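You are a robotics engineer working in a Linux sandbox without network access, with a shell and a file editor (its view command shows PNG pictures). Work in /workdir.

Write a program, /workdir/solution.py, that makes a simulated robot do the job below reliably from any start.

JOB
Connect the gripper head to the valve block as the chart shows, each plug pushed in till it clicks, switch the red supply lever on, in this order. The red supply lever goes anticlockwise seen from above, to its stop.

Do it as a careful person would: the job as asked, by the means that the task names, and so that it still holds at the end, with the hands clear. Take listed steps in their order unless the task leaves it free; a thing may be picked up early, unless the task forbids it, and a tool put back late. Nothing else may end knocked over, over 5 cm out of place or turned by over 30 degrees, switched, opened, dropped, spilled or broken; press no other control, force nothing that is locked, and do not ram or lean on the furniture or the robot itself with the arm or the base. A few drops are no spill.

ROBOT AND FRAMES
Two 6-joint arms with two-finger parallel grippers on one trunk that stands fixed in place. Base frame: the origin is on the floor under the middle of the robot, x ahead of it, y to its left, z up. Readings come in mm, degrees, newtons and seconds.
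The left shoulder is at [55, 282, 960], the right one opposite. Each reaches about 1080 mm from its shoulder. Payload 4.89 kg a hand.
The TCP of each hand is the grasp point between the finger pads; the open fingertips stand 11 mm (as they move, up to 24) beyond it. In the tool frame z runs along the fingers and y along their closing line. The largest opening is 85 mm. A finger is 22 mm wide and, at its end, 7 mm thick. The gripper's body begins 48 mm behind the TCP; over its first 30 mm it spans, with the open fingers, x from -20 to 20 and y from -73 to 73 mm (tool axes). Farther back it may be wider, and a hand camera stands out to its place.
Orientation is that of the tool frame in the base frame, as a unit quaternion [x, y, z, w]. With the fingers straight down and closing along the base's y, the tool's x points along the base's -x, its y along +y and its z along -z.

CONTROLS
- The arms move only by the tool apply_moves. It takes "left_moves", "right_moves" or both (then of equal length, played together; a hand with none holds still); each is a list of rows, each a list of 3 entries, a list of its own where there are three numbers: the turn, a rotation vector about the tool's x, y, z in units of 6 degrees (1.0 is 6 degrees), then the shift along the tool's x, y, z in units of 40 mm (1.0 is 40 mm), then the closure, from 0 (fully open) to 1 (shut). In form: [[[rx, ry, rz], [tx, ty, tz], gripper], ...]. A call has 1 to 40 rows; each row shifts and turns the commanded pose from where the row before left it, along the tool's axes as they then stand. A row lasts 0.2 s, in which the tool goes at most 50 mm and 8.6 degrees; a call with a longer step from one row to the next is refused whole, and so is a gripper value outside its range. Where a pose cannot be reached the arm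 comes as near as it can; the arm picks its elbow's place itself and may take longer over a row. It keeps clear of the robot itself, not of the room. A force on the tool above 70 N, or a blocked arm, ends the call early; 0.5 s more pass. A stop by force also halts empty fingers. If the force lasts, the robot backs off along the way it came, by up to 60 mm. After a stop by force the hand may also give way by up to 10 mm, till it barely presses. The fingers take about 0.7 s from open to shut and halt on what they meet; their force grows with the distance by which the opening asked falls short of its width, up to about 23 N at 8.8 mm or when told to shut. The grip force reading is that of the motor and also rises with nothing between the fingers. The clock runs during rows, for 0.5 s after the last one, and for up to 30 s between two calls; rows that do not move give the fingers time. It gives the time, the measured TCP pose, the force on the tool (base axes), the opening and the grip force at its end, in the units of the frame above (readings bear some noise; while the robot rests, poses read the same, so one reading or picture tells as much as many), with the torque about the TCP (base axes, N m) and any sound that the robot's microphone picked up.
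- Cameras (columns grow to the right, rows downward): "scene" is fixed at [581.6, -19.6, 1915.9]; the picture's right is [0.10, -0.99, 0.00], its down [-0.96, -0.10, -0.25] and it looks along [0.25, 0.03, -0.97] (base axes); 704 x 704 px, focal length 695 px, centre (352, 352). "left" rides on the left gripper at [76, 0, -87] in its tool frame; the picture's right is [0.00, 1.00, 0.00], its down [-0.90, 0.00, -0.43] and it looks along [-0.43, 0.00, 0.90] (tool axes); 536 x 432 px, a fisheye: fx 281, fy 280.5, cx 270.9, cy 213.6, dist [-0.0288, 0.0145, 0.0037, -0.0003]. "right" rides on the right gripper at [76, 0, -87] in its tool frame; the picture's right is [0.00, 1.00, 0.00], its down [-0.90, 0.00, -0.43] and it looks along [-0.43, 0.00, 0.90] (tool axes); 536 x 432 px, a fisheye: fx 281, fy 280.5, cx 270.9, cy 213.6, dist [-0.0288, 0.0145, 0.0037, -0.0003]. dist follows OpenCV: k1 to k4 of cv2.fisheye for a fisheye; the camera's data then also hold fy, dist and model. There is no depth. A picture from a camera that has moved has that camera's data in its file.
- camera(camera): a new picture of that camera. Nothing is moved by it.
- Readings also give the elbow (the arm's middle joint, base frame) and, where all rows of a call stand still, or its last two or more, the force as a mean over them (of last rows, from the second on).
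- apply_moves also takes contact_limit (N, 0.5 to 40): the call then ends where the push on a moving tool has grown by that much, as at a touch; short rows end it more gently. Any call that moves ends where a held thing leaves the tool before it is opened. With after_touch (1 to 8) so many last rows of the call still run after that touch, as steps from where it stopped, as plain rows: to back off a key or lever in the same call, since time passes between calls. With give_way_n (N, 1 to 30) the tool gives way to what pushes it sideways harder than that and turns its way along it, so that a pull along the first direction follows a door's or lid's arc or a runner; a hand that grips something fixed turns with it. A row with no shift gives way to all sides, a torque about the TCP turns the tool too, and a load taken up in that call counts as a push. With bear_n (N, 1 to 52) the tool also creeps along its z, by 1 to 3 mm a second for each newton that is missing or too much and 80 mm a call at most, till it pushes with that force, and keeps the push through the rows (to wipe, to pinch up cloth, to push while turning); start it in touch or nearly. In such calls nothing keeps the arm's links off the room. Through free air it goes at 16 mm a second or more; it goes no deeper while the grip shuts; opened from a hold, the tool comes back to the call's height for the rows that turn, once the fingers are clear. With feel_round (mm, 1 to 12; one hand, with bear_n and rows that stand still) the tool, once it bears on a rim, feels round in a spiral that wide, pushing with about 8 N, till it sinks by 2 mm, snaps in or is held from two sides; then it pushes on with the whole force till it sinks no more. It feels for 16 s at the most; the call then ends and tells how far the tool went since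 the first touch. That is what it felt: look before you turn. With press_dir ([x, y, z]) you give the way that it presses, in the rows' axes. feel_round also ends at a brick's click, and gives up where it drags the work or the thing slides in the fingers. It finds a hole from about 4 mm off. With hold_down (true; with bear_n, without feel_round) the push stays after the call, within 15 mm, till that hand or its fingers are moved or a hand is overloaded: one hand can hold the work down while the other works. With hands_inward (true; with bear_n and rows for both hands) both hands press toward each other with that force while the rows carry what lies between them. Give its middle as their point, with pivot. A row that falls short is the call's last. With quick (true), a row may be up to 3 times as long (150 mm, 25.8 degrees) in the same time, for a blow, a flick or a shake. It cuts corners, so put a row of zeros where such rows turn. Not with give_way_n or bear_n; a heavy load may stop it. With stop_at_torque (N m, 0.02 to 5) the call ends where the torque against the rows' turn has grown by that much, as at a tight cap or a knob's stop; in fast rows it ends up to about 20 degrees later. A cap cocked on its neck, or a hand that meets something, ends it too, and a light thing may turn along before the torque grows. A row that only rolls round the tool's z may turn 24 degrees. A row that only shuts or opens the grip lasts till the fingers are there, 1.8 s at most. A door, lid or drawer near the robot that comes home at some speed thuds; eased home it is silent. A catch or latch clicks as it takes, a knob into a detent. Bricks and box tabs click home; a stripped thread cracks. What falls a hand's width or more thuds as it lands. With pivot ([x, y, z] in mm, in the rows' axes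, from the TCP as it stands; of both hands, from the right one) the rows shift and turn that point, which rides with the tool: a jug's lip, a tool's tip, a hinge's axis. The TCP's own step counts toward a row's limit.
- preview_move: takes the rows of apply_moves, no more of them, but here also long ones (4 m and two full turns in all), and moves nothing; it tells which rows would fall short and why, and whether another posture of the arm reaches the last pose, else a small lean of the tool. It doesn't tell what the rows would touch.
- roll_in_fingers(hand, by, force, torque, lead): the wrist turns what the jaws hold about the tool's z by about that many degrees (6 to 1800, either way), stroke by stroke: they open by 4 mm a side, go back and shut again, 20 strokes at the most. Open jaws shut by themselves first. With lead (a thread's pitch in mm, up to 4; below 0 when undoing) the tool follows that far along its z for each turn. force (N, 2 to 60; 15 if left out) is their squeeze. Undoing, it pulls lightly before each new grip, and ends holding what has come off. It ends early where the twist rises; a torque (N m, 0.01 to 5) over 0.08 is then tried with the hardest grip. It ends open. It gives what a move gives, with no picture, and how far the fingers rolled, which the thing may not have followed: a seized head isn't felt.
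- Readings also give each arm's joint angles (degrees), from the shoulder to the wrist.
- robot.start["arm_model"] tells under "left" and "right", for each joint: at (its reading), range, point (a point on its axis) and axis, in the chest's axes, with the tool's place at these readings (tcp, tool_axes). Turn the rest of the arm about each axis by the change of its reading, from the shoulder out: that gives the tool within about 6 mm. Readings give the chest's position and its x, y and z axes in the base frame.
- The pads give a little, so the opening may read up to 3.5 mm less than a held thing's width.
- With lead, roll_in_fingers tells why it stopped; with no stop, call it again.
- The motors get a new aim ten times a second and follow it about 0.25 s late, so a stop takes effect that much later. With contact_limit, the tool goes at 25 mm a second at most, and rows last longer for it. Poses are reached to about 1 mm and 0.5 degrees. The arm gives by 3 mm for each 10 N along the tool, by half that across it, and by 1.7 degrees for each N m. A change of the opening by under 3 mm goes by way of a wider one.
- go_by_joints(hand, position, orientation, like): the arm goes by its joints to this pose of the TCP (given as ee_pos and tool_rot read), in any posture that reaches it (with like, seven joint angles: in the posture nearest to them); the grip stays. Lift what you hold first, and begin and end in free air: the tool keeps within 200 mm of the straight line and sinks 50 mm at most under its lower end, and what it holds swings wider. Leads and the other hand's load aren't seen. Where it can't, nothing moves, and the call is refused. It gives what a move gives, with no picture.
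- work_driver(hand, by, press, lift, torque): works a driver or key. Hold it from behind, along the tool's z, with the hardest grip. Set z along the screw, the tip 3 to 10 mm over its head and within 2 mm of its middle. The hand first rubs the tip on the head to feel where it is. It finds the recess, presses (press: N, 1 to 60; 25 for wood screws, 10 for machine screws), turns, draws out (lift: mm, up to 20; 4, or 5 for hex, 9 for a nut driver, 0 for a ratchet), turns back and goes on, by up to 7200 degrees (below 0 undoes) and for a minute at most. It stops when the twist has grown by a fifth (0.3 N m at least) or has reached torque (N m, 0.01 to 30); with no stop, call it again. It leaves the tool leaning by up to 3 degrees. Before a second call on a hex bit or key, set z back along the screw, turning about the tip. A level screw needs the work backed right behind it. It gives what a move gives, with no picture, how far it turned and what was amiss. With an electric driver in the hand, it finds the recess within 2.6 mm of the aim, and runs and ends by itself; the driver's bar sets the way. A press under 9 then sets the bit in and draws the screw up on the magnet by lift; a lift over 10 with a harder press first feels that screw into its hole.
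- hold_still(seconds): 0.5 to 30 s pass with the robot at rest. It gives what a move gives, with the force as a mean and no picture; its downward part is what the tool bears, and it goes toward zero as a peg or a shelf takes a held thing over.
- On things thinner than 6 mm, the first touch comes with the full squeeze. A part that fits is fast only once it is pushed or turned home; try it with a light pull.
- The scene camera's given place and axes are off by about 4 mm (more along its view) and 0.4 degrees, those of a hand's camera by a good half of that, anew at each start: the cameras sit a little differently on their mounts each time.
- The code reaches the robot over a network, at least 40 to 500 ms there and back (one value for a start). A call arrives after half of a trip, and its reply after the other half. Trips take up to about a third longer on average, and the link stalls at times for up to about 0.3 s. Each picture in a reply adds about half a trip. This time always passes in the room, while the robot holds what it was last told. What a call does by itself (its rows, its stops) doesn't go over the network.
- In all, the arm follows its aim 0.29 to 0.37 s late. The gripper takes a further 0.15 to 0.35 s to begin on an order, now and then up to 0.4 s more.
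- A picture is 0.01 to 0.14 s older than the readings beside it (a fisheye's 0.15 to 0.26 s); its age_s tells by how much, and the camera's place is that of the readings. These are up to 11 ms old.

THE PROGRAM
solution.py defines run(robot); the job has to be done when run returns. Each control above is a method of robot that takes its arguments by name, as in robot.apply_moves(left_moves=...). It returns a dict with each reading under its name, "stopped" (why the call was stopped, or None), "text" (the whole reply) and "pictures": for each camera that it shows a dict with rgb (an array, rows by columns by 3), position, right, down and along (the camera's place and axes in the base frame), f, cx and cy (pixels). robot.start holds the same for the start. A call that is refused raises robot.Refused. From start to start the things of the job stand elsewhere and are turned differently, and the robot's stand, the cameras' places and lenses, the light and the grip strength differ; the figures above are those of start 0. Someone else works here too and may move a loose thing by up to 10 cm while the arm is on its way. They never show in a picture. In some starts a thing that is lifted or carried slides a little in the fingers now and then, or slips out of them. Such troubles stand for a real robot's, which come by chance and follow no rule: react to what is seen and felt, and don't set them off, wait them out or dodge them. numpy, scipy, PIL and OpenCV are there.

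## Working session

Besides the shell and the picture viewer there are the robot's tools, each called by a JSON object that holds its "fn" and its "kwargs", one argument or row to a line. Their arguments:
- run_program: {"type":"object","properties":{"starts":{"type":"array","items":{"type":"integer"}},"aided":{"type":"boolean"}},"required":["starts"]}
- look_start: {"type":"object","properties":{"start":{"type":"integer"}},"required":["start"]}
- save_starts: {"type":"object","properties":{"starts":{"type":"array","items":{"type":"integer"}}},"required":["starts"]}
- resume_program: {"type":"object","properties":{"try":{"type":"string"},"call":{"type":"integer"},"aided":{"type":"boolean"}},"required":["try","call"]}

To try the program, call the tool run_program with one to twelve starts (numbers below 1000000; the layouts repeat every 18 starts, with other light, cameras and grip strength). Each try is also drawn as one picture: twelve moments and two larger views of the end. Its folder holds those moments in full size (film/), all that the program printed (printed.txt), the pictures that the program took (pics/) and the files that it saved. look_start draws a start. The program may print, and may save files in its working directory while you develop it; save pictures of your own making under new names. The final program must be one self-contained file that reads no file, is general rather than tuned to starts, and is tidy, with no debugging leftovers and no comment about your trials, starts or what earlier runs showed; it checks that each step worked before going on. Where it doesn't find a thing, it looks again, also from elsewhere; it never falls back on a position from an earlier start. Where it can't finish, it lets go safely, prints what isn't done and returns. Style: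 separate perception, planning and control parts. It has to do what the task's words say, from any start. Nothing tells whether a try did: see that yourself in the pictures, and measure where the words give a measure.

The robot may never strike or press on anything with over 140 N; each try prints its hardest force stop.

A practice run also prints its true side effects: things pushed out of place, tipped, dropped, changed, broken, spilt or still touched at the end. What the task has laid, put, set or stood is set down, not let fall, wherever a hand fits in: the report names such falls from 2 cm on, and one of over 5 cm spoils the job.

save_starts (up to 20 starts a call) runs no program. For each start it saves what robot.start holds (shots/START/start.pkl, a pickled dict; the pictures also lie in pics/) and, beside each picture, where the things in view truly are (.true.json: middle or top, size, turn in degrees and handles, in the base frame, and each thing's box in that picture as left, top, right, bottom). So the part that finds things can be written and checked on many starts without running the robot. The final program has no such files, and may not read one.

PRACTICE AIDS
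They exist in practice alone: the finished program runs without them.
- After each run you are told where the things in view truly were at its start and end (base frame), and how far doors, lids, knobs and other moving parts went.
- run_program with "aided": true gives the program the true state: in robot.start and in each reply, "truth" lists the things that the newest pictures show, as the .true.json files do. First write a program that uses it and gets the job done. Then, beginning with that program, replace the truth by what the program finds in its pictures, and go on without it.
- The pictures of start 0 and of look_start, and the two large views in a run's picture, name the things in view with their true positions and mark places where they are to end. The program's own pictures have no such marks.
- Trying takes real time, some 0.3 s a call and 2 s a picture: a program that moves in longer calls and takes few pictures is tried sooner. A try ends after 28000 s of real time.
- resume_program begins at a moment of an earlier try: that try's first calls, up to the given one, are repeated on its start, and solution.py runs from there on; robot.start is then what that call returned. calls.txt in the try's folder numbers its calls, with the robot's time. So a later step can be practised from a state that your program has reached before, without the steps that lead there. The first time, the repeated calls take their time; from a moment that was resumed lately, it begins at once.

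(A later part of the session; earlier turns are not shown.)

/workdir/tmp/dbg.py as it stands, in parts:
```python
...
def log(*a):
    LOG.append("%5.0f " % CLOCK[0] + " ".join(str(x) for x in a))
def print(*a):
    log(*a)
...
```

```bash
cd /workdir && cat src/30_planning.py; cat build.sh; cat tmp/dbg.py; cat tmp/ed1.py | head -40; cat tmp/sum.sh; cat tmp/stage.py
```

```text
# ======================================================================================
# Planning
# ======================================================================================

SIDES = {"left": 1.0, "right": -1.0}
TILT_COST = {10.0: 0.0, 0.0: 0.5, 20.0: 0.6, 30.0: 2.0, 40.0: 4.0}
TWIST_COST = {0.0: 0.0, -12.0: 1.5, 12.0: 1.5, -24.0: 4.0, 24.0: 4.0}
TABLE_CLEARANCE = 1.5
HOVER, SAFE_HEIGHT = 70.0, 175.0
HANG_HEIGHT, HANG_SETBACK, LANDING_DRIFT = LEAD_LENGTH + 130.0, 65.0, 33.0


@dataclass
class Grasp:
    """A pose of the hand in the base frame at which it takes hold of a plug or a cable."""
    side: str
    plug: Plug
    position: np.ndarray
    yaw: float
    tilt: float
    twist: float
    cost: float

    @property
    def opening(self):
        return 26.0 + 0.4 * abs(self.twist)


def hand_hull(opening):
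    """Points on the outside of the hand, in the tool frame."""
    half = opening / 2.0
    sections = [(24, 11, half + 7), (5, 11, half + 10), (-13, 12, half + 14), (-27, 18, half + 32),
                (-45, 20, 0.6 * half + 47), (-63, 20, 0.3 * half + 61), (-85, 38, 0.3 * half + 55),
                (-120, 42, 42), (-170, 45, 45), (-230, 60, 60)]
    rim = [(i, j) for i, j in itertools.product((-1, -0.5, 0, 0.5, 1), repeat=2) if max(abs(i), abs(j)) == 1]
    camera = CAMERA_IN_TOOL + grid([-25, 0, 22], [-24, 0, 24], [-35, 8]).reshape(-1, 3)
    return np.vstack([[(i * x, j * y, z) for z, x, y in sections for i, j in rim], camera])


def grip_offset(tilt):
    """The TCP from the middle of a plug that lies on the table: (along the plug, 0, up)."""
    c, s = np.cos(np.radians(tilt)), np.sin(np.radians(tilt))
    return np.array([8.0 - FINGER_REACH * s - FINGER_HALF_WIDTH * c, 0.0,
                     TABLE_CLEARANCE + FINGER_REACH * c + FINGER_HALF_WIDTH * s - PLUG_RADIUS])


def exposure(plug, ports=PORT_Y):
    """How much of a loose lead, judged by one plug, would be buried by cables between these ports."""
    points = np.array([plug.along(offset) for offset in (0.0, 0.0, -50.0, -100.0, -150.0)])
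    span = [PORT_Y[name] for name in ports]
    outside = np.maximum(points[:, 1] - max(span), min(span) - points[:, 1])
    return float(np.mean(ramp(-outside, -70.0, -10.0) * (points[:, 0] < 10.0)))


def overhang(spots, seated):
    """What speaks against a plug lying at each spot, for the cables that come down from the ports near it."""
    cables = [((-120.0, PORT_Y[name], 0.0), (0.0, PORT_Y[name], PORT_Z)) for name in seated]
    return np.maximum(105.0 - box_distance(spots, cables), 0.0) / 25.0 if cables else 0.0


@dataclass
class Landing:
    """The port that a held lead goes into first, the spot for its far plug, and the hand's pose for hanging it there."""
    port: str
    spot: np.ndarray
    pose: tuple
    cost: float


class Planner:
    """Chooses which plug goes next, in which hand, and where a lead's other end is laid."""

    def __init__(self, bench, table, kinematics):
        self.bench, self.table, self.kinematics = bench, table, kinematics
        self.setbacks = []

    def clearance(self, position, yaw, tilt, opening, seated):
        hull = self.bench.local(position + hand_hull(opening) @ tool_axes(yaw, tilt).T)
        return box_distance(hull, BLOCK_BOXES[1:] + CHART_BOXES + [WALL_BOX] + seated_boxes(seated)).min()

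    def failures_at(self, spot, radius):
        return sum(np.linalg.norm(old.plug.centre - spot) < radius for old in self.setbacks)

    def hover(self, grasp):
        return self.kinematics[grasp.side].nearest(grasp.position + HOVER * UP, grasp.yaw, grasp.tilt, 8.0)

    def grasp(self, side, plug, tilt, twist, seated, margin=1.5):
        """The grasp with this tilt and this twist from the plug's axis, or None."""
        position = self.bench.world(plug.centre + turned(plug.yaw + twist) @ grip_offset(tilt))
        yaw = wrap(self.bench.yaw + plug.yaw + twist)
        for yaw in (yaw, yaw - 360.0 * np.sign(yaw)):
            if self.kinematics[side].reaches(position + 25.0 * UP, yaw, tilt, 4.0 + margin):
                break
        else:
            return None
        grasp = Grasp(side, plug, position, yaw, tilt, twist, TILT_COST[tilt] + TWIST_COST[twist])
        clearance = min(self.clearance(spot, yaw, tilt, grasp.opening, seated) for spot in (position, self.hover(grasp)))
        soles = grid(np.arange(-16.0, 11.0, 2.0), np.r_[-23:-11:2, 13:24:2], [0.0]).reshape(-1, 3) @ turned(plug.yaw + twist).T + plug.centre
        if clearance < 2.0 + margin or box_distance(soles - [0, 0, 4], BLOCK_BOXES[:1]).min() <= margin:
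            return None
        if any(other.distance(soles).min() < 3.0 for other in self.table.fresh() if not other.matches(plug)):
            return None
        grasp.cost += max(20.0 - clearance, 0.0) / 5.0 + 14.0 * self.table.clutter_at(soles).mean() + 10.0 * self.table.crowding(plug)
        grasp.cost += sum(1.5 + 1.5 * (old.tilt == tilt and old.twist == twist) for old in self.setbacks
                          if np.linalg.norm(old.plug.centre - plug.centre) < 25.0)
        return grasp

    def grasps(self, plug, seated, twists=TWIST_COST):
        """All grasps on a plug, the best first; none where it has been tried too often."""
        if self.failures_at(plug.centre, 15.0) >= 3:
            return []
        options = (self.grasp(side, plug, tilt, twist, seated) for side, tilt, twist in itertools.product(SIDES, TILT_COST, twists))
        return sorted((grasp for grasp in options if grasp), key=lambda grasp: grasp.cost)

    def refit(self, grasp, plug, seated):
        """The grasp, fitted to a closer view of its plug, or None."""
        options = (self.grasp(grasp.side, plug, grasp.tilt, twist, seated, 0.0) for twist in TWIST_COST)
        return min((option for option in options if option and abs(option.yaw - grasp.yaw) < 45.0), key=lambda g: g.cost, default=None)

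    def can_insert(self, side, name, tilt):
        seat = self.bench.world(np.array([6.0 - SEATED_DEPTH, PORT_Y[name], PORT_Z + 20.0]) + grip_offset(tilt))
        return self.kinematics[side].reaches(seat, self.bench.yaw, tilt, 6.0)

    def hang_pose(self, grasp, spot, port, swing):
        """The pose at which the far plug of the held lead hangs, to be laid at a spot on the way to a port; or None."""
        touch_down = np.array([spot[0], spot[1] + np.copysign(LANDING_DRIFT, spot[1] - PORT_Y[port]), 0.0])
        position, yaw = self.bench.world(touch_down + HANG_SETBACK * heading(swing) + HANG_HEIGHT * UP), self.bench.yaw + swing
        return next(((position, yaw, tilt) for tilt in (15.0, 25.0, 35.0, 45.0)
                     if tilt > grasp.tilt and self.kinematics[grasp.side].reaches(position, yaw, tilt)), None)

    def occupancy(self, spots):
        """What speaks against laying a plug at each spot, for the things that lie there."""
        plugs = sum(np.exp(-np.sum((spots - plug.centre) ** 2, axis=1) / 70.0 ** 2) for plug in self.table.plugs
                    if self.table.clutter_at(plug.centre[None])[0] > 0.0)
        return 20.0 * self.table.clutter_at(spots, 22.0) + 3.0 * plugs

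    def spot_aside(self, plug):
        """A free place beside the blocks to draw a loose plug to."""
        spots = grid(np.arange(-80.0, 61.0, 20.0), np.copysign(np.arange(290.0, 351.0, 20.0), plug.centre[1]), [PLUG_RADIUS]).reshape(-1, 3)
        return spots[np.argmin(self.occupancy(spots) + np.abs(spots[:, 0]) / 100.0)]

    def open_spots(self, near, low, high, seated):
        """Places before the blocks, between two distances from a point, and what speaks against each."""
        spots = grid(np.arange(-165.0, -64.0, 10.0), np.arange(-360.0, 361.0, 15.0), [PLUG_RADIUS]).reshape(-1, 3)
        span = np.linalg.norm(spots[:, :2] - near[:2], axis=1)
        cost = (self.occupancy(spots) + overhang(spots, seated) + np.maximum(110.0 - edge_distance(spots), 0.0) / 20.0
                + np.maximum(100.0 - box_distance(spots, BLOCK_BOXES), 0.0) / 12.0 + np.maximum(low - span, 0.0) / 20.0)
        order = [k for k in np.argsort(cost) if span[k] <= high]
        return spots[order], cost[order]

    def openings(self, grasp, pairs):
        """The (first, second) ports that a lead in this grasp can be begun with."""
        return [(first, second) for pair in pairs for first, second in (pair, pair[::-1])
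                if PORT_KIND[first] == grasp.plug.kind and self.can_insert(grasp.side, first, grasp.tilt)]

    def landing(self, grasp, pairs, seated, swing, tried):
        """The best landing for the held lead, away from the spots tried; or None.  Long spans go before short ones."""
        best = None
        for first, second in self.openings(grasp, pairs):
            tail = np.array([-40.0, PORT_Y[first], PLUG_RADIUS])
            spots, costs = self.open_spots(tail, 195.0, 300.0, seated)
            costs += (sum(2.0 * exposure(plug, (first, second)) for plug in self.table.plugs) - abs(PORT_Y[first] - PORT_Y[second]) / 100.0
                      + sum(1.5 * np.exp(-np.sum((spots - old) ** 2, axis=1) / 50.0 ** 2) for old in tried))
            poses = ((k, self.hang_pose(grasp, spots[k], first, swing)) for k in np.argsort(costs) if not best or costs[k] < best.cost)
            for k, pose in itertools.islice(((k, pose) for k, pose in poses if pose), 0, 24, 2):
                laid = Plug(PORT_KIND[first], spots[k], bearing(spots[k] - tail))
                onward = [g.cost for g in self.grasps(laid, seated, (0.0, -12.0, 12.0)) if self.can_insert(g.side, second, g.tilt)]
                landing = Landing(first, spots[k], pose, costs[k] + min(onward, default=8.0))
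                best = landing if not best or landing.cost < best.cost else best
        return best

    def resting_place(self, side, tilt, other_end, seated):
        """(spot, yaw of the hand) for putting a plug down without its cable going over the table's edge."""
        spots, costs = self.open_spots(other_end, 200.0, 265.0, seated)
        for k in np.argsort(costs + np.abs(spots[:, 1]) / 120.0 + np.abs(spots[:, 0] + 100.0) / 20.0):
            yaw = self.bench.yaw + np.copysign(75.0, spots[k, 1] - other_end[1])
            if self.kinematics[side].reaches(self.bench.world(spots[k] + 90.0 * UP), yaw, tilt):
                return spots[k], yaw
        return np.array([-100.0, 0.6 * other_end[1], PLUG_RADIUS]), self.bench.yaw

    def first_grasp(self, pairs, seated, side_at_work):
        """The best grasp on a loose lead for one of the pairs, or None.  Leads that cables would bury go first."""
        grasps = [grasp for plug in self.table.fresh() for grasp in self.grasps(plug, seated)]
        grasps.sort(key=lambda grasp: grasp.cost + (grasp.side != side_at_work) + (grasp.plug.kind == AIR) - 7.0 * exposure(grasp.plug))
        return next((grasp for grasp in grasps if self.openings(grasp, pairs)), None)

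    def second_grasp(self, plug, port, seated, side_at_work):
        """The best grasp on a lead's free end; one that reaches the port goes before any other."""
        return min(self.grasps(plug, seated), default=None, key=lambda grasp: grasp.cost + 0.5 * (grasp.side != side_at_work)
                   + 10.0 * (not self.can_insert(grasp.side, port, grasp.tilt)))

    def risk(self, onward, first, second, seated):
        """What speaks against leaving a lead's free end where it lies while its other plug goes into the first port."""
        spot = onward.plug.centre
        return (0.5 * overhang(spot, seated) + max(65.0 - edge_distance(spot), 0.0) / 6.0
                + max(160.0 - np.linalg.norm((spot - seated_tail(first))[:2]), 0.0) / 12.0
                + 10.0 * (not self.can_insert(onward.side, second, onward.tilt)))

    def cable_grasp(self, kind, course, seated):
        """The best grasp on a cable, near the start of its course of bench points, or None."""
        options = []
        for k in range(7, len(course) - 1):
            spot, yaw = np.r_[course[k], PLUG_RADIUS], bearing(course[k + 1] - course[k - 2])
            if edge_distance(spot) > 3.0 and self.table.clutter_at(course[k - 4:k + 1]).mean() > 0.35:
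                options += [(grasp.cost + k / 15.0, grasp) for way in (0.0, 180.0)
                            for grasp in self.grasps(Plug(kind, spot, wrap(yaw + way)), seated, (0.0,))[:1]]
        return min(options, key=lambda option: option[0])[1] if options else None

    def drag_way(self, pinch, plug, goal):
        """The way of a pinched place of a cable, for its plug to trail behind it to a goal."""
        trail = np.linalg.norm(pinch - plug.centre)
        end = goal + heading(bearing(goal - plug.centre)) * trail
        end[:2] = np.clip(end[:2], TABLE_LOW + 75.0, TABLE_HIGH - 75.0)
        if abs(end[1]) < 280.0:
            end[0] = min(end[0], -90.0)
        past_blocks = box_distance(np.linspace(pinch, end, 20), BLOCK_BOXES).min() < 70.0
        lift = (170.0 if past_blocks else 110.0 if trail < 100.0 else 60.0) * UP
        return [pinch + lift, 0.3 * pinch + 0.7 * end + lift, end + 70.0 * UP, end + 12.0 * UP]

    def lever_stroke(self, angle, tilt):
        """Places of the TCP, from behind the handle round to a little past its stop."""
        c, s = np.cos(np.radians(tilt)), np.sin(np.radians(tilt))
        fingertips = np.array([FINGER_REACH * s, 0.0, -FINGER_REACH * c - FINGER_HALF_WIDTH * s])
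        stroke = []
        for turn in np.arange(12.0, angle - 18.0, -6.0)[::-1]:
            push = heading(turn + 90.0)
            standoff = 6.0 + FINGER_HALF_WIDTH * abs(push[0]) + FINGER_THICKNESS * abs(push[1])
            stroke.append(LEVER_PIVOT + 31.0 * heading(turn) - standoff * push - 6.0 * UP - fingertips)
        return self.bench.world(stroke)
#!/bin/bash
cd /workdir
cat src/[0-9]*.py > lib.py
cat lib.py "$@" > solution.py


np.set_printoptions(precision=1, suppress=True, linewidth=200)
CLOCK, VIEWS, LOG = [0.0], [], []
_print = print
def log(*a):
    LOG.append("%5.0f " % CLOCK[0] + " ".join(str(x) for x in a))
def print(*a):
    log(*a)
def run(robot):
    import pickle, traceback
    job = Job(robot)
    job.MAX_TROUBLES, job.MAX_STEPS = 16, 50
    try:
        job.run()
    except Exception:
        log(traceback.format_exc()); _print(traceback.format_exc()[-200:])
    open('log.txt', 'w').write("\n".join(LOG) + "\n")
    pickle.dump({'bench': job.bench and vars(job.bench), 'views': [(t, s, w, vars(v)) for t, s, w, v in VIEWS]}, open('views.pkl', 'wb'))
    _print(CLOCK[0], sum('Trouble' in l for l in LOG), LOG[-1][-90:])
import re
def sub(f, a, b):
    s=open(f).read(); assert s.count(a)==1, (f, a[:60], s.count(a)); open(f,'w').write(s.replace(a,b))
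def cut(f, start, end, new):
    s=open(f).read(); i=s.index(start); j=s.index(end,i); open(f,'w').write(s[:i]+new+s[j:])
L,T,P,C,J=('/workdir/src/22_leads.py','/workdir/src/23_trace.py','/workdir/src/30_planning.py','/workdir/src/40_control.py','/workdir/src/50_job.py')
if __name__=='__main__':
    sub(L,'''from the axis of the plug's barrel."""''','''from the plug's axis."""''')
    sub(L,'np.clip(local[:, 0], BODY_REAR, COLLAR_FRONT)','np.clip(local[:, 0], BODY_REAR, PLUG_TIP - 3.0)')
    sub(L,'''    def clutter_at(self''','''    def take_off(self, plug):
        """Forgets a plug that has been picked up, and its lead's place beside the blocks where it lay apart from others."""
        patches = ndimage.label(ndimage.binary_dilation(self.clutter > 0.4, iterations=3))[0]
        self.plugs = [other for other in self.plugs if not other.matches(plug)]
        own, *others = (patches[tuple(np.round((p.centre[:2] - self.corner) / self.STEP).astype(int))] for p in (plug, *self.plugs))
        if own and others.count(own) < 2:
            self.clutter[(patches == own) & (np.abs(self.points[..., 1]) > 225.0)] = 0.0

    def clutter_at(self''')
    sub(T,', over_edge=False):','):')
    sub(T,'''from 0 to 1.  With over_edge,
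    a course that leaves the table is preferred.
''','''from 0 to 1.
''')
    sub(T,'''        reward[over_edge & (edge_distance(spots) < 5.0)] = 1.3
''','')
    sub(P,'HANG_HEIGHT, HANG_SETBACK = LEAD_LENGTH + 130.0, 65.0','HANG_HEIGHT, HANG_SETBACK, LANDING_DRIFT = LEAD_LENGTH + 130.0, 65.0, 33.0')
    sub(P,'''class Planner:''','''def overhang(spots, seated):
    """What speaks against a plug lying at each spot, for the cables that come down from the ports near it."""
    cables = [((-120.0, PORT_Y[name], 0.0), (0.0, PORT_Y[name], PORT_Z)) for name in seated]
    return np.maximum(105.0 - box_distance(spots, cables), 0.0) / 25.0 if cables else 0.0


@dataclass
class Landing:
    """The port that a held lead goes into first, the spot for its far plug, and the hand's pose for hanging it there."""
    port: str
    spot: np.ndarray
    pose: tuple
    cost: float

#!/bin/bash
# sum.sh run : compact one line per insertion + all anomalies
python3 - "$@" <<'P'
import re,sys,glob
for f in sorted(sum((glob.glob(f'/workdir/runs/{p}*/log.txt') for p in sys.argv[1:]),[])):
    print('==',f.split('/')[-2]); cur=''
    for l in open(f):
        l=re.sub(r'np.float\d+|array','',l); l=re.sub(r' +',' ',l).strip()
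        t=l.split(' ')[0]
        m=re.search(r'(LEAD|END) (\w) (\w)\w+ \[ ?(\S+) (\S+).*tilt (\d+) twist (\S+) cost (\S+)',l)
        if m:
            if cur: print(cur)
            cur=f'{t} {m[1][0]}{m[2]}{m[3]} ({float(m[4]):.0f},{float(m[5]):.0f}) t{m[6]} c{m[8]}'; continue
        m=re.search(r'gauge \(\(\[ ?(\S+) ?, (\S+) ?\]\), \((\S+)\), \(?([\d.]+)',l)
        if m: cur+=f' G({float(m[1]):.1f},{float(m[2]):.1f},p{m[3]}'+(f',d{m[4]})' if float(m[4])>.025 else ')'); continue
        m=re.search(r'laid \[ ?(\S+) (\S+).*?\] (.*)',l)
        if m: cur+=f' lay{m[3][-1]}@{float(m[1]):.0f},{float(m[2]):.0f}:'+re.sub(r'[() ]|, 0\. ?\]|\.\d?(?=[, ])|\[','',m[3].split(' for')[0].replace(') ','/')); continue
        m=re.search(r'crowding (\S+)',l)
        if m: cur+=f' cr{m[1]}'*(float(m[1])>.03); continue
        if 'further' in l: cur+=' +'; continue
        m=re.search(r'probe (\S+) (\S+) tip \[ ?(\S+) (\S+) (\S+?) ?\] \[ ?(\S+)',l)
        if m: cur+=f' [{m[3]} {m[4]} {m[5]}]'; continue
        m=re.search(r'pushed depth (\S+) \[ ?(\S+)',l)
        if m: cur+=f' P{m[1]}/{m[2]}'+('' if 'snap' in l else ' NOSNAP'); continue
        if re.search(r'Trouble|DRAG|RETAKE|SABOT|snagged|pulled|shoved|seen|Traceback|Error|Not done|ended early|gauge None|pinched',l) or ('STOP' in l and 'touch' not in l and 'contact' not in l and 'changed by as' not in l):
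            if cur: print(cur); cur=''
            print('  *',l[:150])
    if cur: print(cur)
P

def truth_x(hands, name):
    r = hands.arm.robot.camera(camera=hands.arm.side)
    port = hands.bench.port(name)
    c = [np.array(t['centre'], float) for t in (r['truth']['things'] if isinstance(r['truth'], dict) else r['truth']) if 'centre' in t and ('coupling' in t['name'] or 'plug' in t['name'])]
    c = [hands.bench.local(p) for p in c if np.linalg.norm(p - port) < 25]
    return '%.1f' % (c[0][0] + 12) if c else '?'
def leave(self, name):
    arm = self.arm
    out = [truth_x(self, name), arm.force @ turned(self.bench.yaw)]
    self.held, arm.guard = None, {}
    arm.follow([(arm.position - 1.0 * heading(self.bench.yaw), arm.yaw, arm.tilt)], speed=30.0)
    out += ['back', truth_x(self, name), arm.force @ turned(self.bench.yaw)]
    arm.open_to(24.0)
    out += ['open', truth_x(self, name), arm.width]
    p0 = self.bench.local(arm.position)
    arm.shift(205 * UP, speed=25.0, contact_limit=5.0)
    out += ['up', self.bench.local(arm.position) - p0]
    self.view_from(arm.side, (-40, PORT_Y[name], 190), 0, 10)
    out += [truth_x(self, name), arm.heard]
    log('STAGE', name, *out)
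    return True
Hands.leave_in = leave
_step = Job.step
def st(self):
    if len(self.seated) >= 8: self.lever_on = True
    else: _step(self)
Job.step = st
```

```bash
cd /workdir && cp -r src tmp/src_025 && grep -n -B22 -A3 "doesn't go into" runs/024_start36*/log.txt | sed -e 's/np.float[0-9]*//g; s/array//g; s/  */ /g' | cut -c1-170 | head -70
```

```text
140- 681 hover (([1.1, 0.5, 0. ]), -1, (0.04)) ((4.7), 0.0)
141- 681 crowding 0.03
142- 684 above [-4.2 -0.8 4.6] [-0.1 0. 0. ]
143- 686 STOP stopped in row 6 (left hand): the force on the tool changed by as much as was asked; the commanded pose now li
144- 686 lowered [ 0.5 -1.3 2.4] [-0.4 -0.3 3. ] stopped in row 6 (left hand): the force on the tool changed by as much as was asked; the commanded pose now lies on the r
145- 688 shut 14.1 [0.4 0.2 3. ]
146- 694 gauge (([ 3.7, -0.4]), (13.8), (0.008)) 13.5
147- 703 probe 0.0 0.0 tip [ 3.9 -0.5 0.2] [-2.9 -0.1 0.8] tilt 0
148- 705 STOP stopped in row 7 (left hand): the force on the tool changed by as much as was asked; the commanded pose now li
149- 705 pushed depth 4.3 [-1.3 0.4 0.3] 
150- 705 seen [-1.1 -0.3 0. ] 4.32029096560264
151- 710 gauge (([-0.8, -0.2]), (0.8), (0.029)) 13.5
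152- 711 gauge (([-0.7, 0.1]), (1.3), (0.011)) 13.5
153- 721 probe 0.0 0.0 tip [3.7 1. 0.3] [-3.7 0.6 -0.1] tilt 0
154- 723 STOP stopped in row 7 (left hand): the force on the tool changed by as much as was asked; the commanded pose now li
155- 723 pushed depth 3.6 [-3.5 0. 0.4] 
156- 723 seen [-0.7 -0.3 0. ] 3.629512511302033
157- 728 gauge (([ 0.1, -0.1]), (-0.2), (0.024)) 13.7
158- 733 probe 0.0 0.0 tip [ 3.7 -0.2 0.7] [-0.8 -0.2 0.4] tilt 0
159- 735 STOP stopped in row 8 (left hand): the force on the tool changed by as much as was asked; the commanded pose now li
160- 735 pushed depth 3.8 [-3.1 0.3 -0.7] 
161- 735 seen [-1. -0.4 0. ] 3.8139750446801206
162: 738 Trouble: the plug doesn't go into port C
163- 786 candidate [-97.9 339.4 7. ] 64 True [False True False] 0.80
164- 786 candidate [ 5.3 232.2 7. ] -26 False [False True True] -1.05
165- 786 candidate [-71.7 252.9 7. ] -25 False [False True True] -0.73
--
206- 1002 END F right [-129.3 314.8 7. ] yaw 65 tilt 10 twist 0 cost 4.5
207- 1008 ended early: [ 317.5 424.6 1143.4] [ 330. 430. 1150.]
208- 1014 hover (([0.8, 2.8, 0. ]), 0, (0.03)) ((3.5), 0.0)
209- 1014 crowding 0.00
210- 1016 above [2.2 3.1 2.1] [-0.1 0.2 -0.1]
211- 1018 lowered [ 1.8 -0.4 1.7] [-1.2 -2.5 7.6] None
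212- 1025 shut 13.8 [ 2. -2.3 14.5]
213- 1032 gauge (([ 3.5, -0.4]), (11.7), (0.01)) 13.8
214- 1041 probe 0.0 0.0 tip [ 3.4 1.1 -0.3] [0.7 0.6 0.7] tilt 0
215- 1043 STOP stopped in row 7 (right hand): the force on the tool changed by as much as was asked; the commanded pose now l
216- 1043 pushed depth 4.1 [-1.9 0.8 0. ] 
217- 1043 seen [-0.5 -0.5 0. ] 4.1086667195559885
218- 1048 gauge (([-0.5, -0.3]), (0.7), (0.024)) 13.8
219- 1054 probe 0.0 0.0 tip [ 3.4 -0.2 0.9] [-0.4 -0.8 0.1] tilt 0
220- 1056 STOP stopped in row 7 (right hand): the force on the tool changed by as much as was asked; the commanded pose now l
221- 1056 pushed depth 3.6 [-1.5 0. -0.7] 
222- 1056 seen [-0.1 -0.1 0. ] 3.5823836001881477
223- 1060 gauge (([-0.1, 0.1]), (0.7), (0.012)) 13.8
224- 1068 probe 0.0 0.0 tip [ 2.9 -0.7 -0.5] [-0.1 -0.7 -0.5] tilt 0
225- 1070 STOP stopped in row 8 (right hand): the force on the tool changed by as much as was asked; the commanded pose now l
226- 1070 pushed depth 3.7 [-2. -0.2 -1.2] 
227- 1070 seen [-0.5 -0. 0. ] 3.6957380026848674
228: 1073 Trouble: the plug doesn't go into port F
229- 1104 candidate [-108.5 -193. 7. ] -51 True [ True False] 3.20
230- 1104 candidate [ 224.6 -249.8 7. ] -25 False [False False] 0.00
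231- 1104 END F right [-108.5 -193. 7. ] yaw -51 tilt 10 twist 0 cost 0.8
```

```bash
cd /workdir && python3 - <<'P'
import re,glob,numpy as np
rows=[]
for f in sorted(glob.glob('runs/02[1-4]*/log.txt')):
    last=None;g=None
    for l in open(f):
        l=re.sub(r'np.float\d+|array','',l); l=re.sub(r' +',' ',l).strip()
        m=re.search(r'gauge \(\(\[ ?(\S+) ?, (\S+) ?\]\), \((\S+)\), \(?([\d.]+)',l)
        if m: g=(float(m[1]),float(m[3]))
        m=re.search(r'probe (\S+) (\S+) tip \[ ?(\S+) (\S+) (\S+?) ?\] \[ ?(\S+) (\S+) (\S+?) ?\]',l)
        if m:
            if last is not None: rows.append(last+[np.nan,np.nan,-1])
            last=[float(m[i]) for i in range(1,9)]+list(g)
        m=re.search(r'pushed depth (\S+) \[ ?(\S+)',l)
        if m and last is not None:
            rows.append(last+[float(m[1]),float(m[2]),'snap' in l]); last=None
R=np.array(rows,float); np.set_printoptions(precision=1,suppress=True,linewidth=160)
ok=R[R[:,-1]==1]; print(len(R),len(ok))
for k,n in ((2,'probe depth'),(5,'fx'),(7,'fz'),(8,'shift'),(9,'pitch'),(10,'pushed depth'),(11,'push f')): print(n,np.percentile(ok[:,k],[0,2,10,50,90,98,100]))
print(R[R[:,-1]!=1])
print(ok[(np.abs(ok[:,9])>9)])
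P
```

```text
260 212
probe depth [2.  2.2 2.5 3.3 4.1 4.7 5.2]
fx [-5.7 -4.9 -3.8 -2.5 -1.3 -0.4  0.3]
fz [-5.1 -3.9 -3.1 -1.2  0.8  2.4  4.1]
shift [-1.7 -0.8 -0.2  0.7  1.8  2.9  5.2]
pitch [-14.   -7.7  -3.   -1.6   1.5   5.3   6.7]
pushed depth [ 9.9 11.8 12.3 13.1 14.  15.7 16.4]
push f [-24.3 -19.2 -16.6 -12.4  -9.2  -8.6  -8.2]
[[  0.    0.    0.5  -0.2   0.8   0.1   0.5  -0.1   0.4  -2.8   nan   nan  -1. ]
 [  0.    0.    0.2   1.4  -2.8  -1.4  -0.5   0.6  -0.   -2.2   nan   nan  -1. ]
 [  0.   -2.4   0.4   0.8  -3.8  -0.5  -0.5   0.2  -0.   -2.2   nan   nan  -1. ]
 [  0.    2.4   0.8   0.2   1.7  -1.6  -0.2   0.2  -0.   -2.2   nan   nan  -1. ]
 [  0.    0.    1.9   0.2  -0.8  -1.9  -0.5  -3.7   0.5  -2.2   nan   nan  -1. ]
 [  0.   -2.4   1.8   0.4  -1.4   0.9   0.3   1.6   0.5  -2.2   nan   nan  -1. ]
 [ -2.2  -2.4  -0.5  -1.9  -3.1  -0.8  -0.6  -0.6   0.5  -2.2   nan   nan  -1. ]
 [  0.    2.4  -0.5   0.4   2.3  -0.7  -0.2   0.8   0.5  -2.2   nan   nan  -1. ]
 [ -2.2   0.   -0.4  -2.3  -0.6  -2.2   0.2  -0.2   0.5  -2.2   nan   nan  -1. ]
 [  0.    0.    0.6  -0.2   1.3  -2.3  -0.8   0.2   0.3  -0.    nan   nan  -1. ]
 [  0.    0.    0.   -0.7   0.5  -1.8  -0.   -0.4  -0.1  -0.4   nan   nan  -1. ]
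 [  0.    0.    1.9   0.5  -0.8  -4.   -1.   -3.   -0.7  -2.    nan   nan  -1. ]
 [  0.   -2.4  -0.8   0.6  -3.   -1.9   0.2   0.3  -0.7  -2.    nan   nan  -1. ]
 [  0.    2.4  -0.7  -0.3   1.7  -0.7   0.5   0.6  -0.7  -2.    nan   nan  -1. ]
 [ -2.2   0.   -0.8  -3.5   0.2  -0.9   0.3  -0.1  -0.7  -2.    nan   nan  -1. ]
 [  0.    0.    0.3  -1.7  -0.4  -2.1  -0.3   0.5   1.4   1.9   nan   nan  -1. ]
 [  0.    0.    1.9   0.2  -0.3   0.2  -0.1  -0.3   0.4  -3.2   nan   nan  -1. ]
 [  0.   -2.4   1.4  -0.3  -2.6  -0.6  -0.5   0.6   0.4  -3.2   nan   nan  -1. ]
 [ -2.2   0.    0.9  -1.7  -0.1  -0.6   0.6   0.6   0.4  -3.2   nan   nan  -1. ]
 [  0.    0.    3.8   1.6  -1.1   0.9   0.   -0.5  -1.6 -22.8  12.4 -21.7   0. ]
 [  0.    0.    1.5  -0.1   0.8  -2.    0.2   0.2   1.8  -1.6   nan   nan  -1. ]
 [  0.    0.    2.   -0.7  -0.7  -1.6   1.3  -1.1   0.7  -2.3   nan   nan  -1. ]
 [  0.    0.    1.1   0.1   0.7  -7.2   0.9   1.2   0.3  -3.1   nan   nan  -1. ]
 [  0.    0.    1.6   0.4  -0.8  -0.2   2.2  -0.3   0.2  -1.5   nan   nan  -1. ]
 [  0.   -2.4   2.5   0.5  -1.2   0.8  -1.    2.4   0.2  -1.5   nan   nan  -1. ]
 [ -2.2  -2.4   0.3  -3.   -3.    0.2  -0.2   0.2   0.2  -1.5   nan   nan  -1. ]
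 [  0.    2.4   0.4  -0.3   2.1  -1.    1.2  -0.5   0.2  -1.5   nan   nan  -1. ]
 [ -2.2   0.    0.2  -2.3   0.   -1.7   0.7   0.1   0.2  -1.5   nan   nan  -1. ]
 [  0.    0.    3.7  -0.4   0.1   0.2  -0.4   0.1  -0.9 -17.7  15.2 -14.5   0. ]
 [  0.    0.    1.   -0.5   0.9   0.3   0.7  -1.1   0.5  -1.3   nan   nan  -1. ]
 [  0.   -2.4   2.9  -0.   -1.2   0.3   0.5   1.4   0.5  -1.3   nan   nan  -1. ]
 [  0.   -4.8   0.8   0.3  -5.   -0.7  -0.3  -0.5   0.5  -1.3   nan   nan  -1. ]
 [  0.    0.    1.9   0.7  -0.1  -2.   -0.7  -0.7   0.6  -4.3   nan   nan  -1. ]
 [  0.    0.    3.9  -0.5   0.2  -2.9  -0.1   0.8   3.7  13.8   4.3  -1.3   0. ]
 [  0.    0.    3.7   1.    0.3  -3.7   0.6  -0.1  -0.7   1.3   3.6  -3.5   0. ]
 [  0.    0.    3.7  -0.2   0.7  -0.8  -0.2   0.4   0.1  -0.2   3.8  -3.1   0. ]
 [  0.    0.    3.4   1.1  -0.3   0.7   0.6   0.7   3.5  11.7   4.1  -1.9   0. ]
 [  0.    0.    3.4  -0.2   0.9  -0.4  -0.8   0.1  -0.5   0.7   3.6  -1.5   0. ]
 [  0.    0.    2.9  -0.7  -0.5  -0.1  -0.7  -0.5  -0.1   0.7   3.7  -2.    0. ]
 [  0.    0.    2.7   0.9   0.4  -5.4   0.7   0.    2.2  10.1   4.3  -2.4   0. ]
 [  0.    0.    3.1   0.8   0.4  -5.1  -1.2  -0.6  -1.3   3.    4.3  -1.    0. ]
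 [  0.    0.    0.1   0.1   0.8  -0.5   0.6  -0.4   0.8  -1.7   nan   nan  -1. ]
 [  0.   -2.4   1.6   0.4  -1.7  -0.5   1.    2.2   0.8  -1.7   nan   nan  -1. ]
 [ -2.2  -2.4  -0.3  -2.5  -3.3  -0.1   0.6  -0.5   0.8  -1.7   nan   nan  -1. ]
 [  0.    2.4  -0.2  -0.8   2.3  -1.3   0.5   0.8   0.8  -1.7   nan   nan  -1. ]
 [ -2.2   0.   -0.1  -2.8   0.3  -1.7  -0.    0.4   0.8  -1.7   nan   nan  -1. ]
 [  0.    0.    0.6  -1.3   0.2  -2.    0.3  -0.1   0.6  -0.2   nan   nan  -1. ]
 [  0.    0.    1.9   0.5  -1.1  -6.7   1.    0.3   1.5   6.3   nan   nan  -1. ]]
[[  0.    0.    3.5  -0.4   0.2  -0.9   1.1  -0.4   0.9 -10.7  15.7 -10.3   1. ]
 [  0.    0.    3.7   0.2  -1.3  -0.    1.   -0.6   1.  -14.   16.3  -9.4   1. ]
 [  0.    0.    3.6   0.5  -1.5  -1.1  -0.1  -3.3   1.1  -9.8  14.4  -8.3   1. ]
 [  0.    0.    4.4   0.6  -0.3  -1.2   0.6  -0.7   1.1 -13.   16.4  -9.6   1. ]]
```

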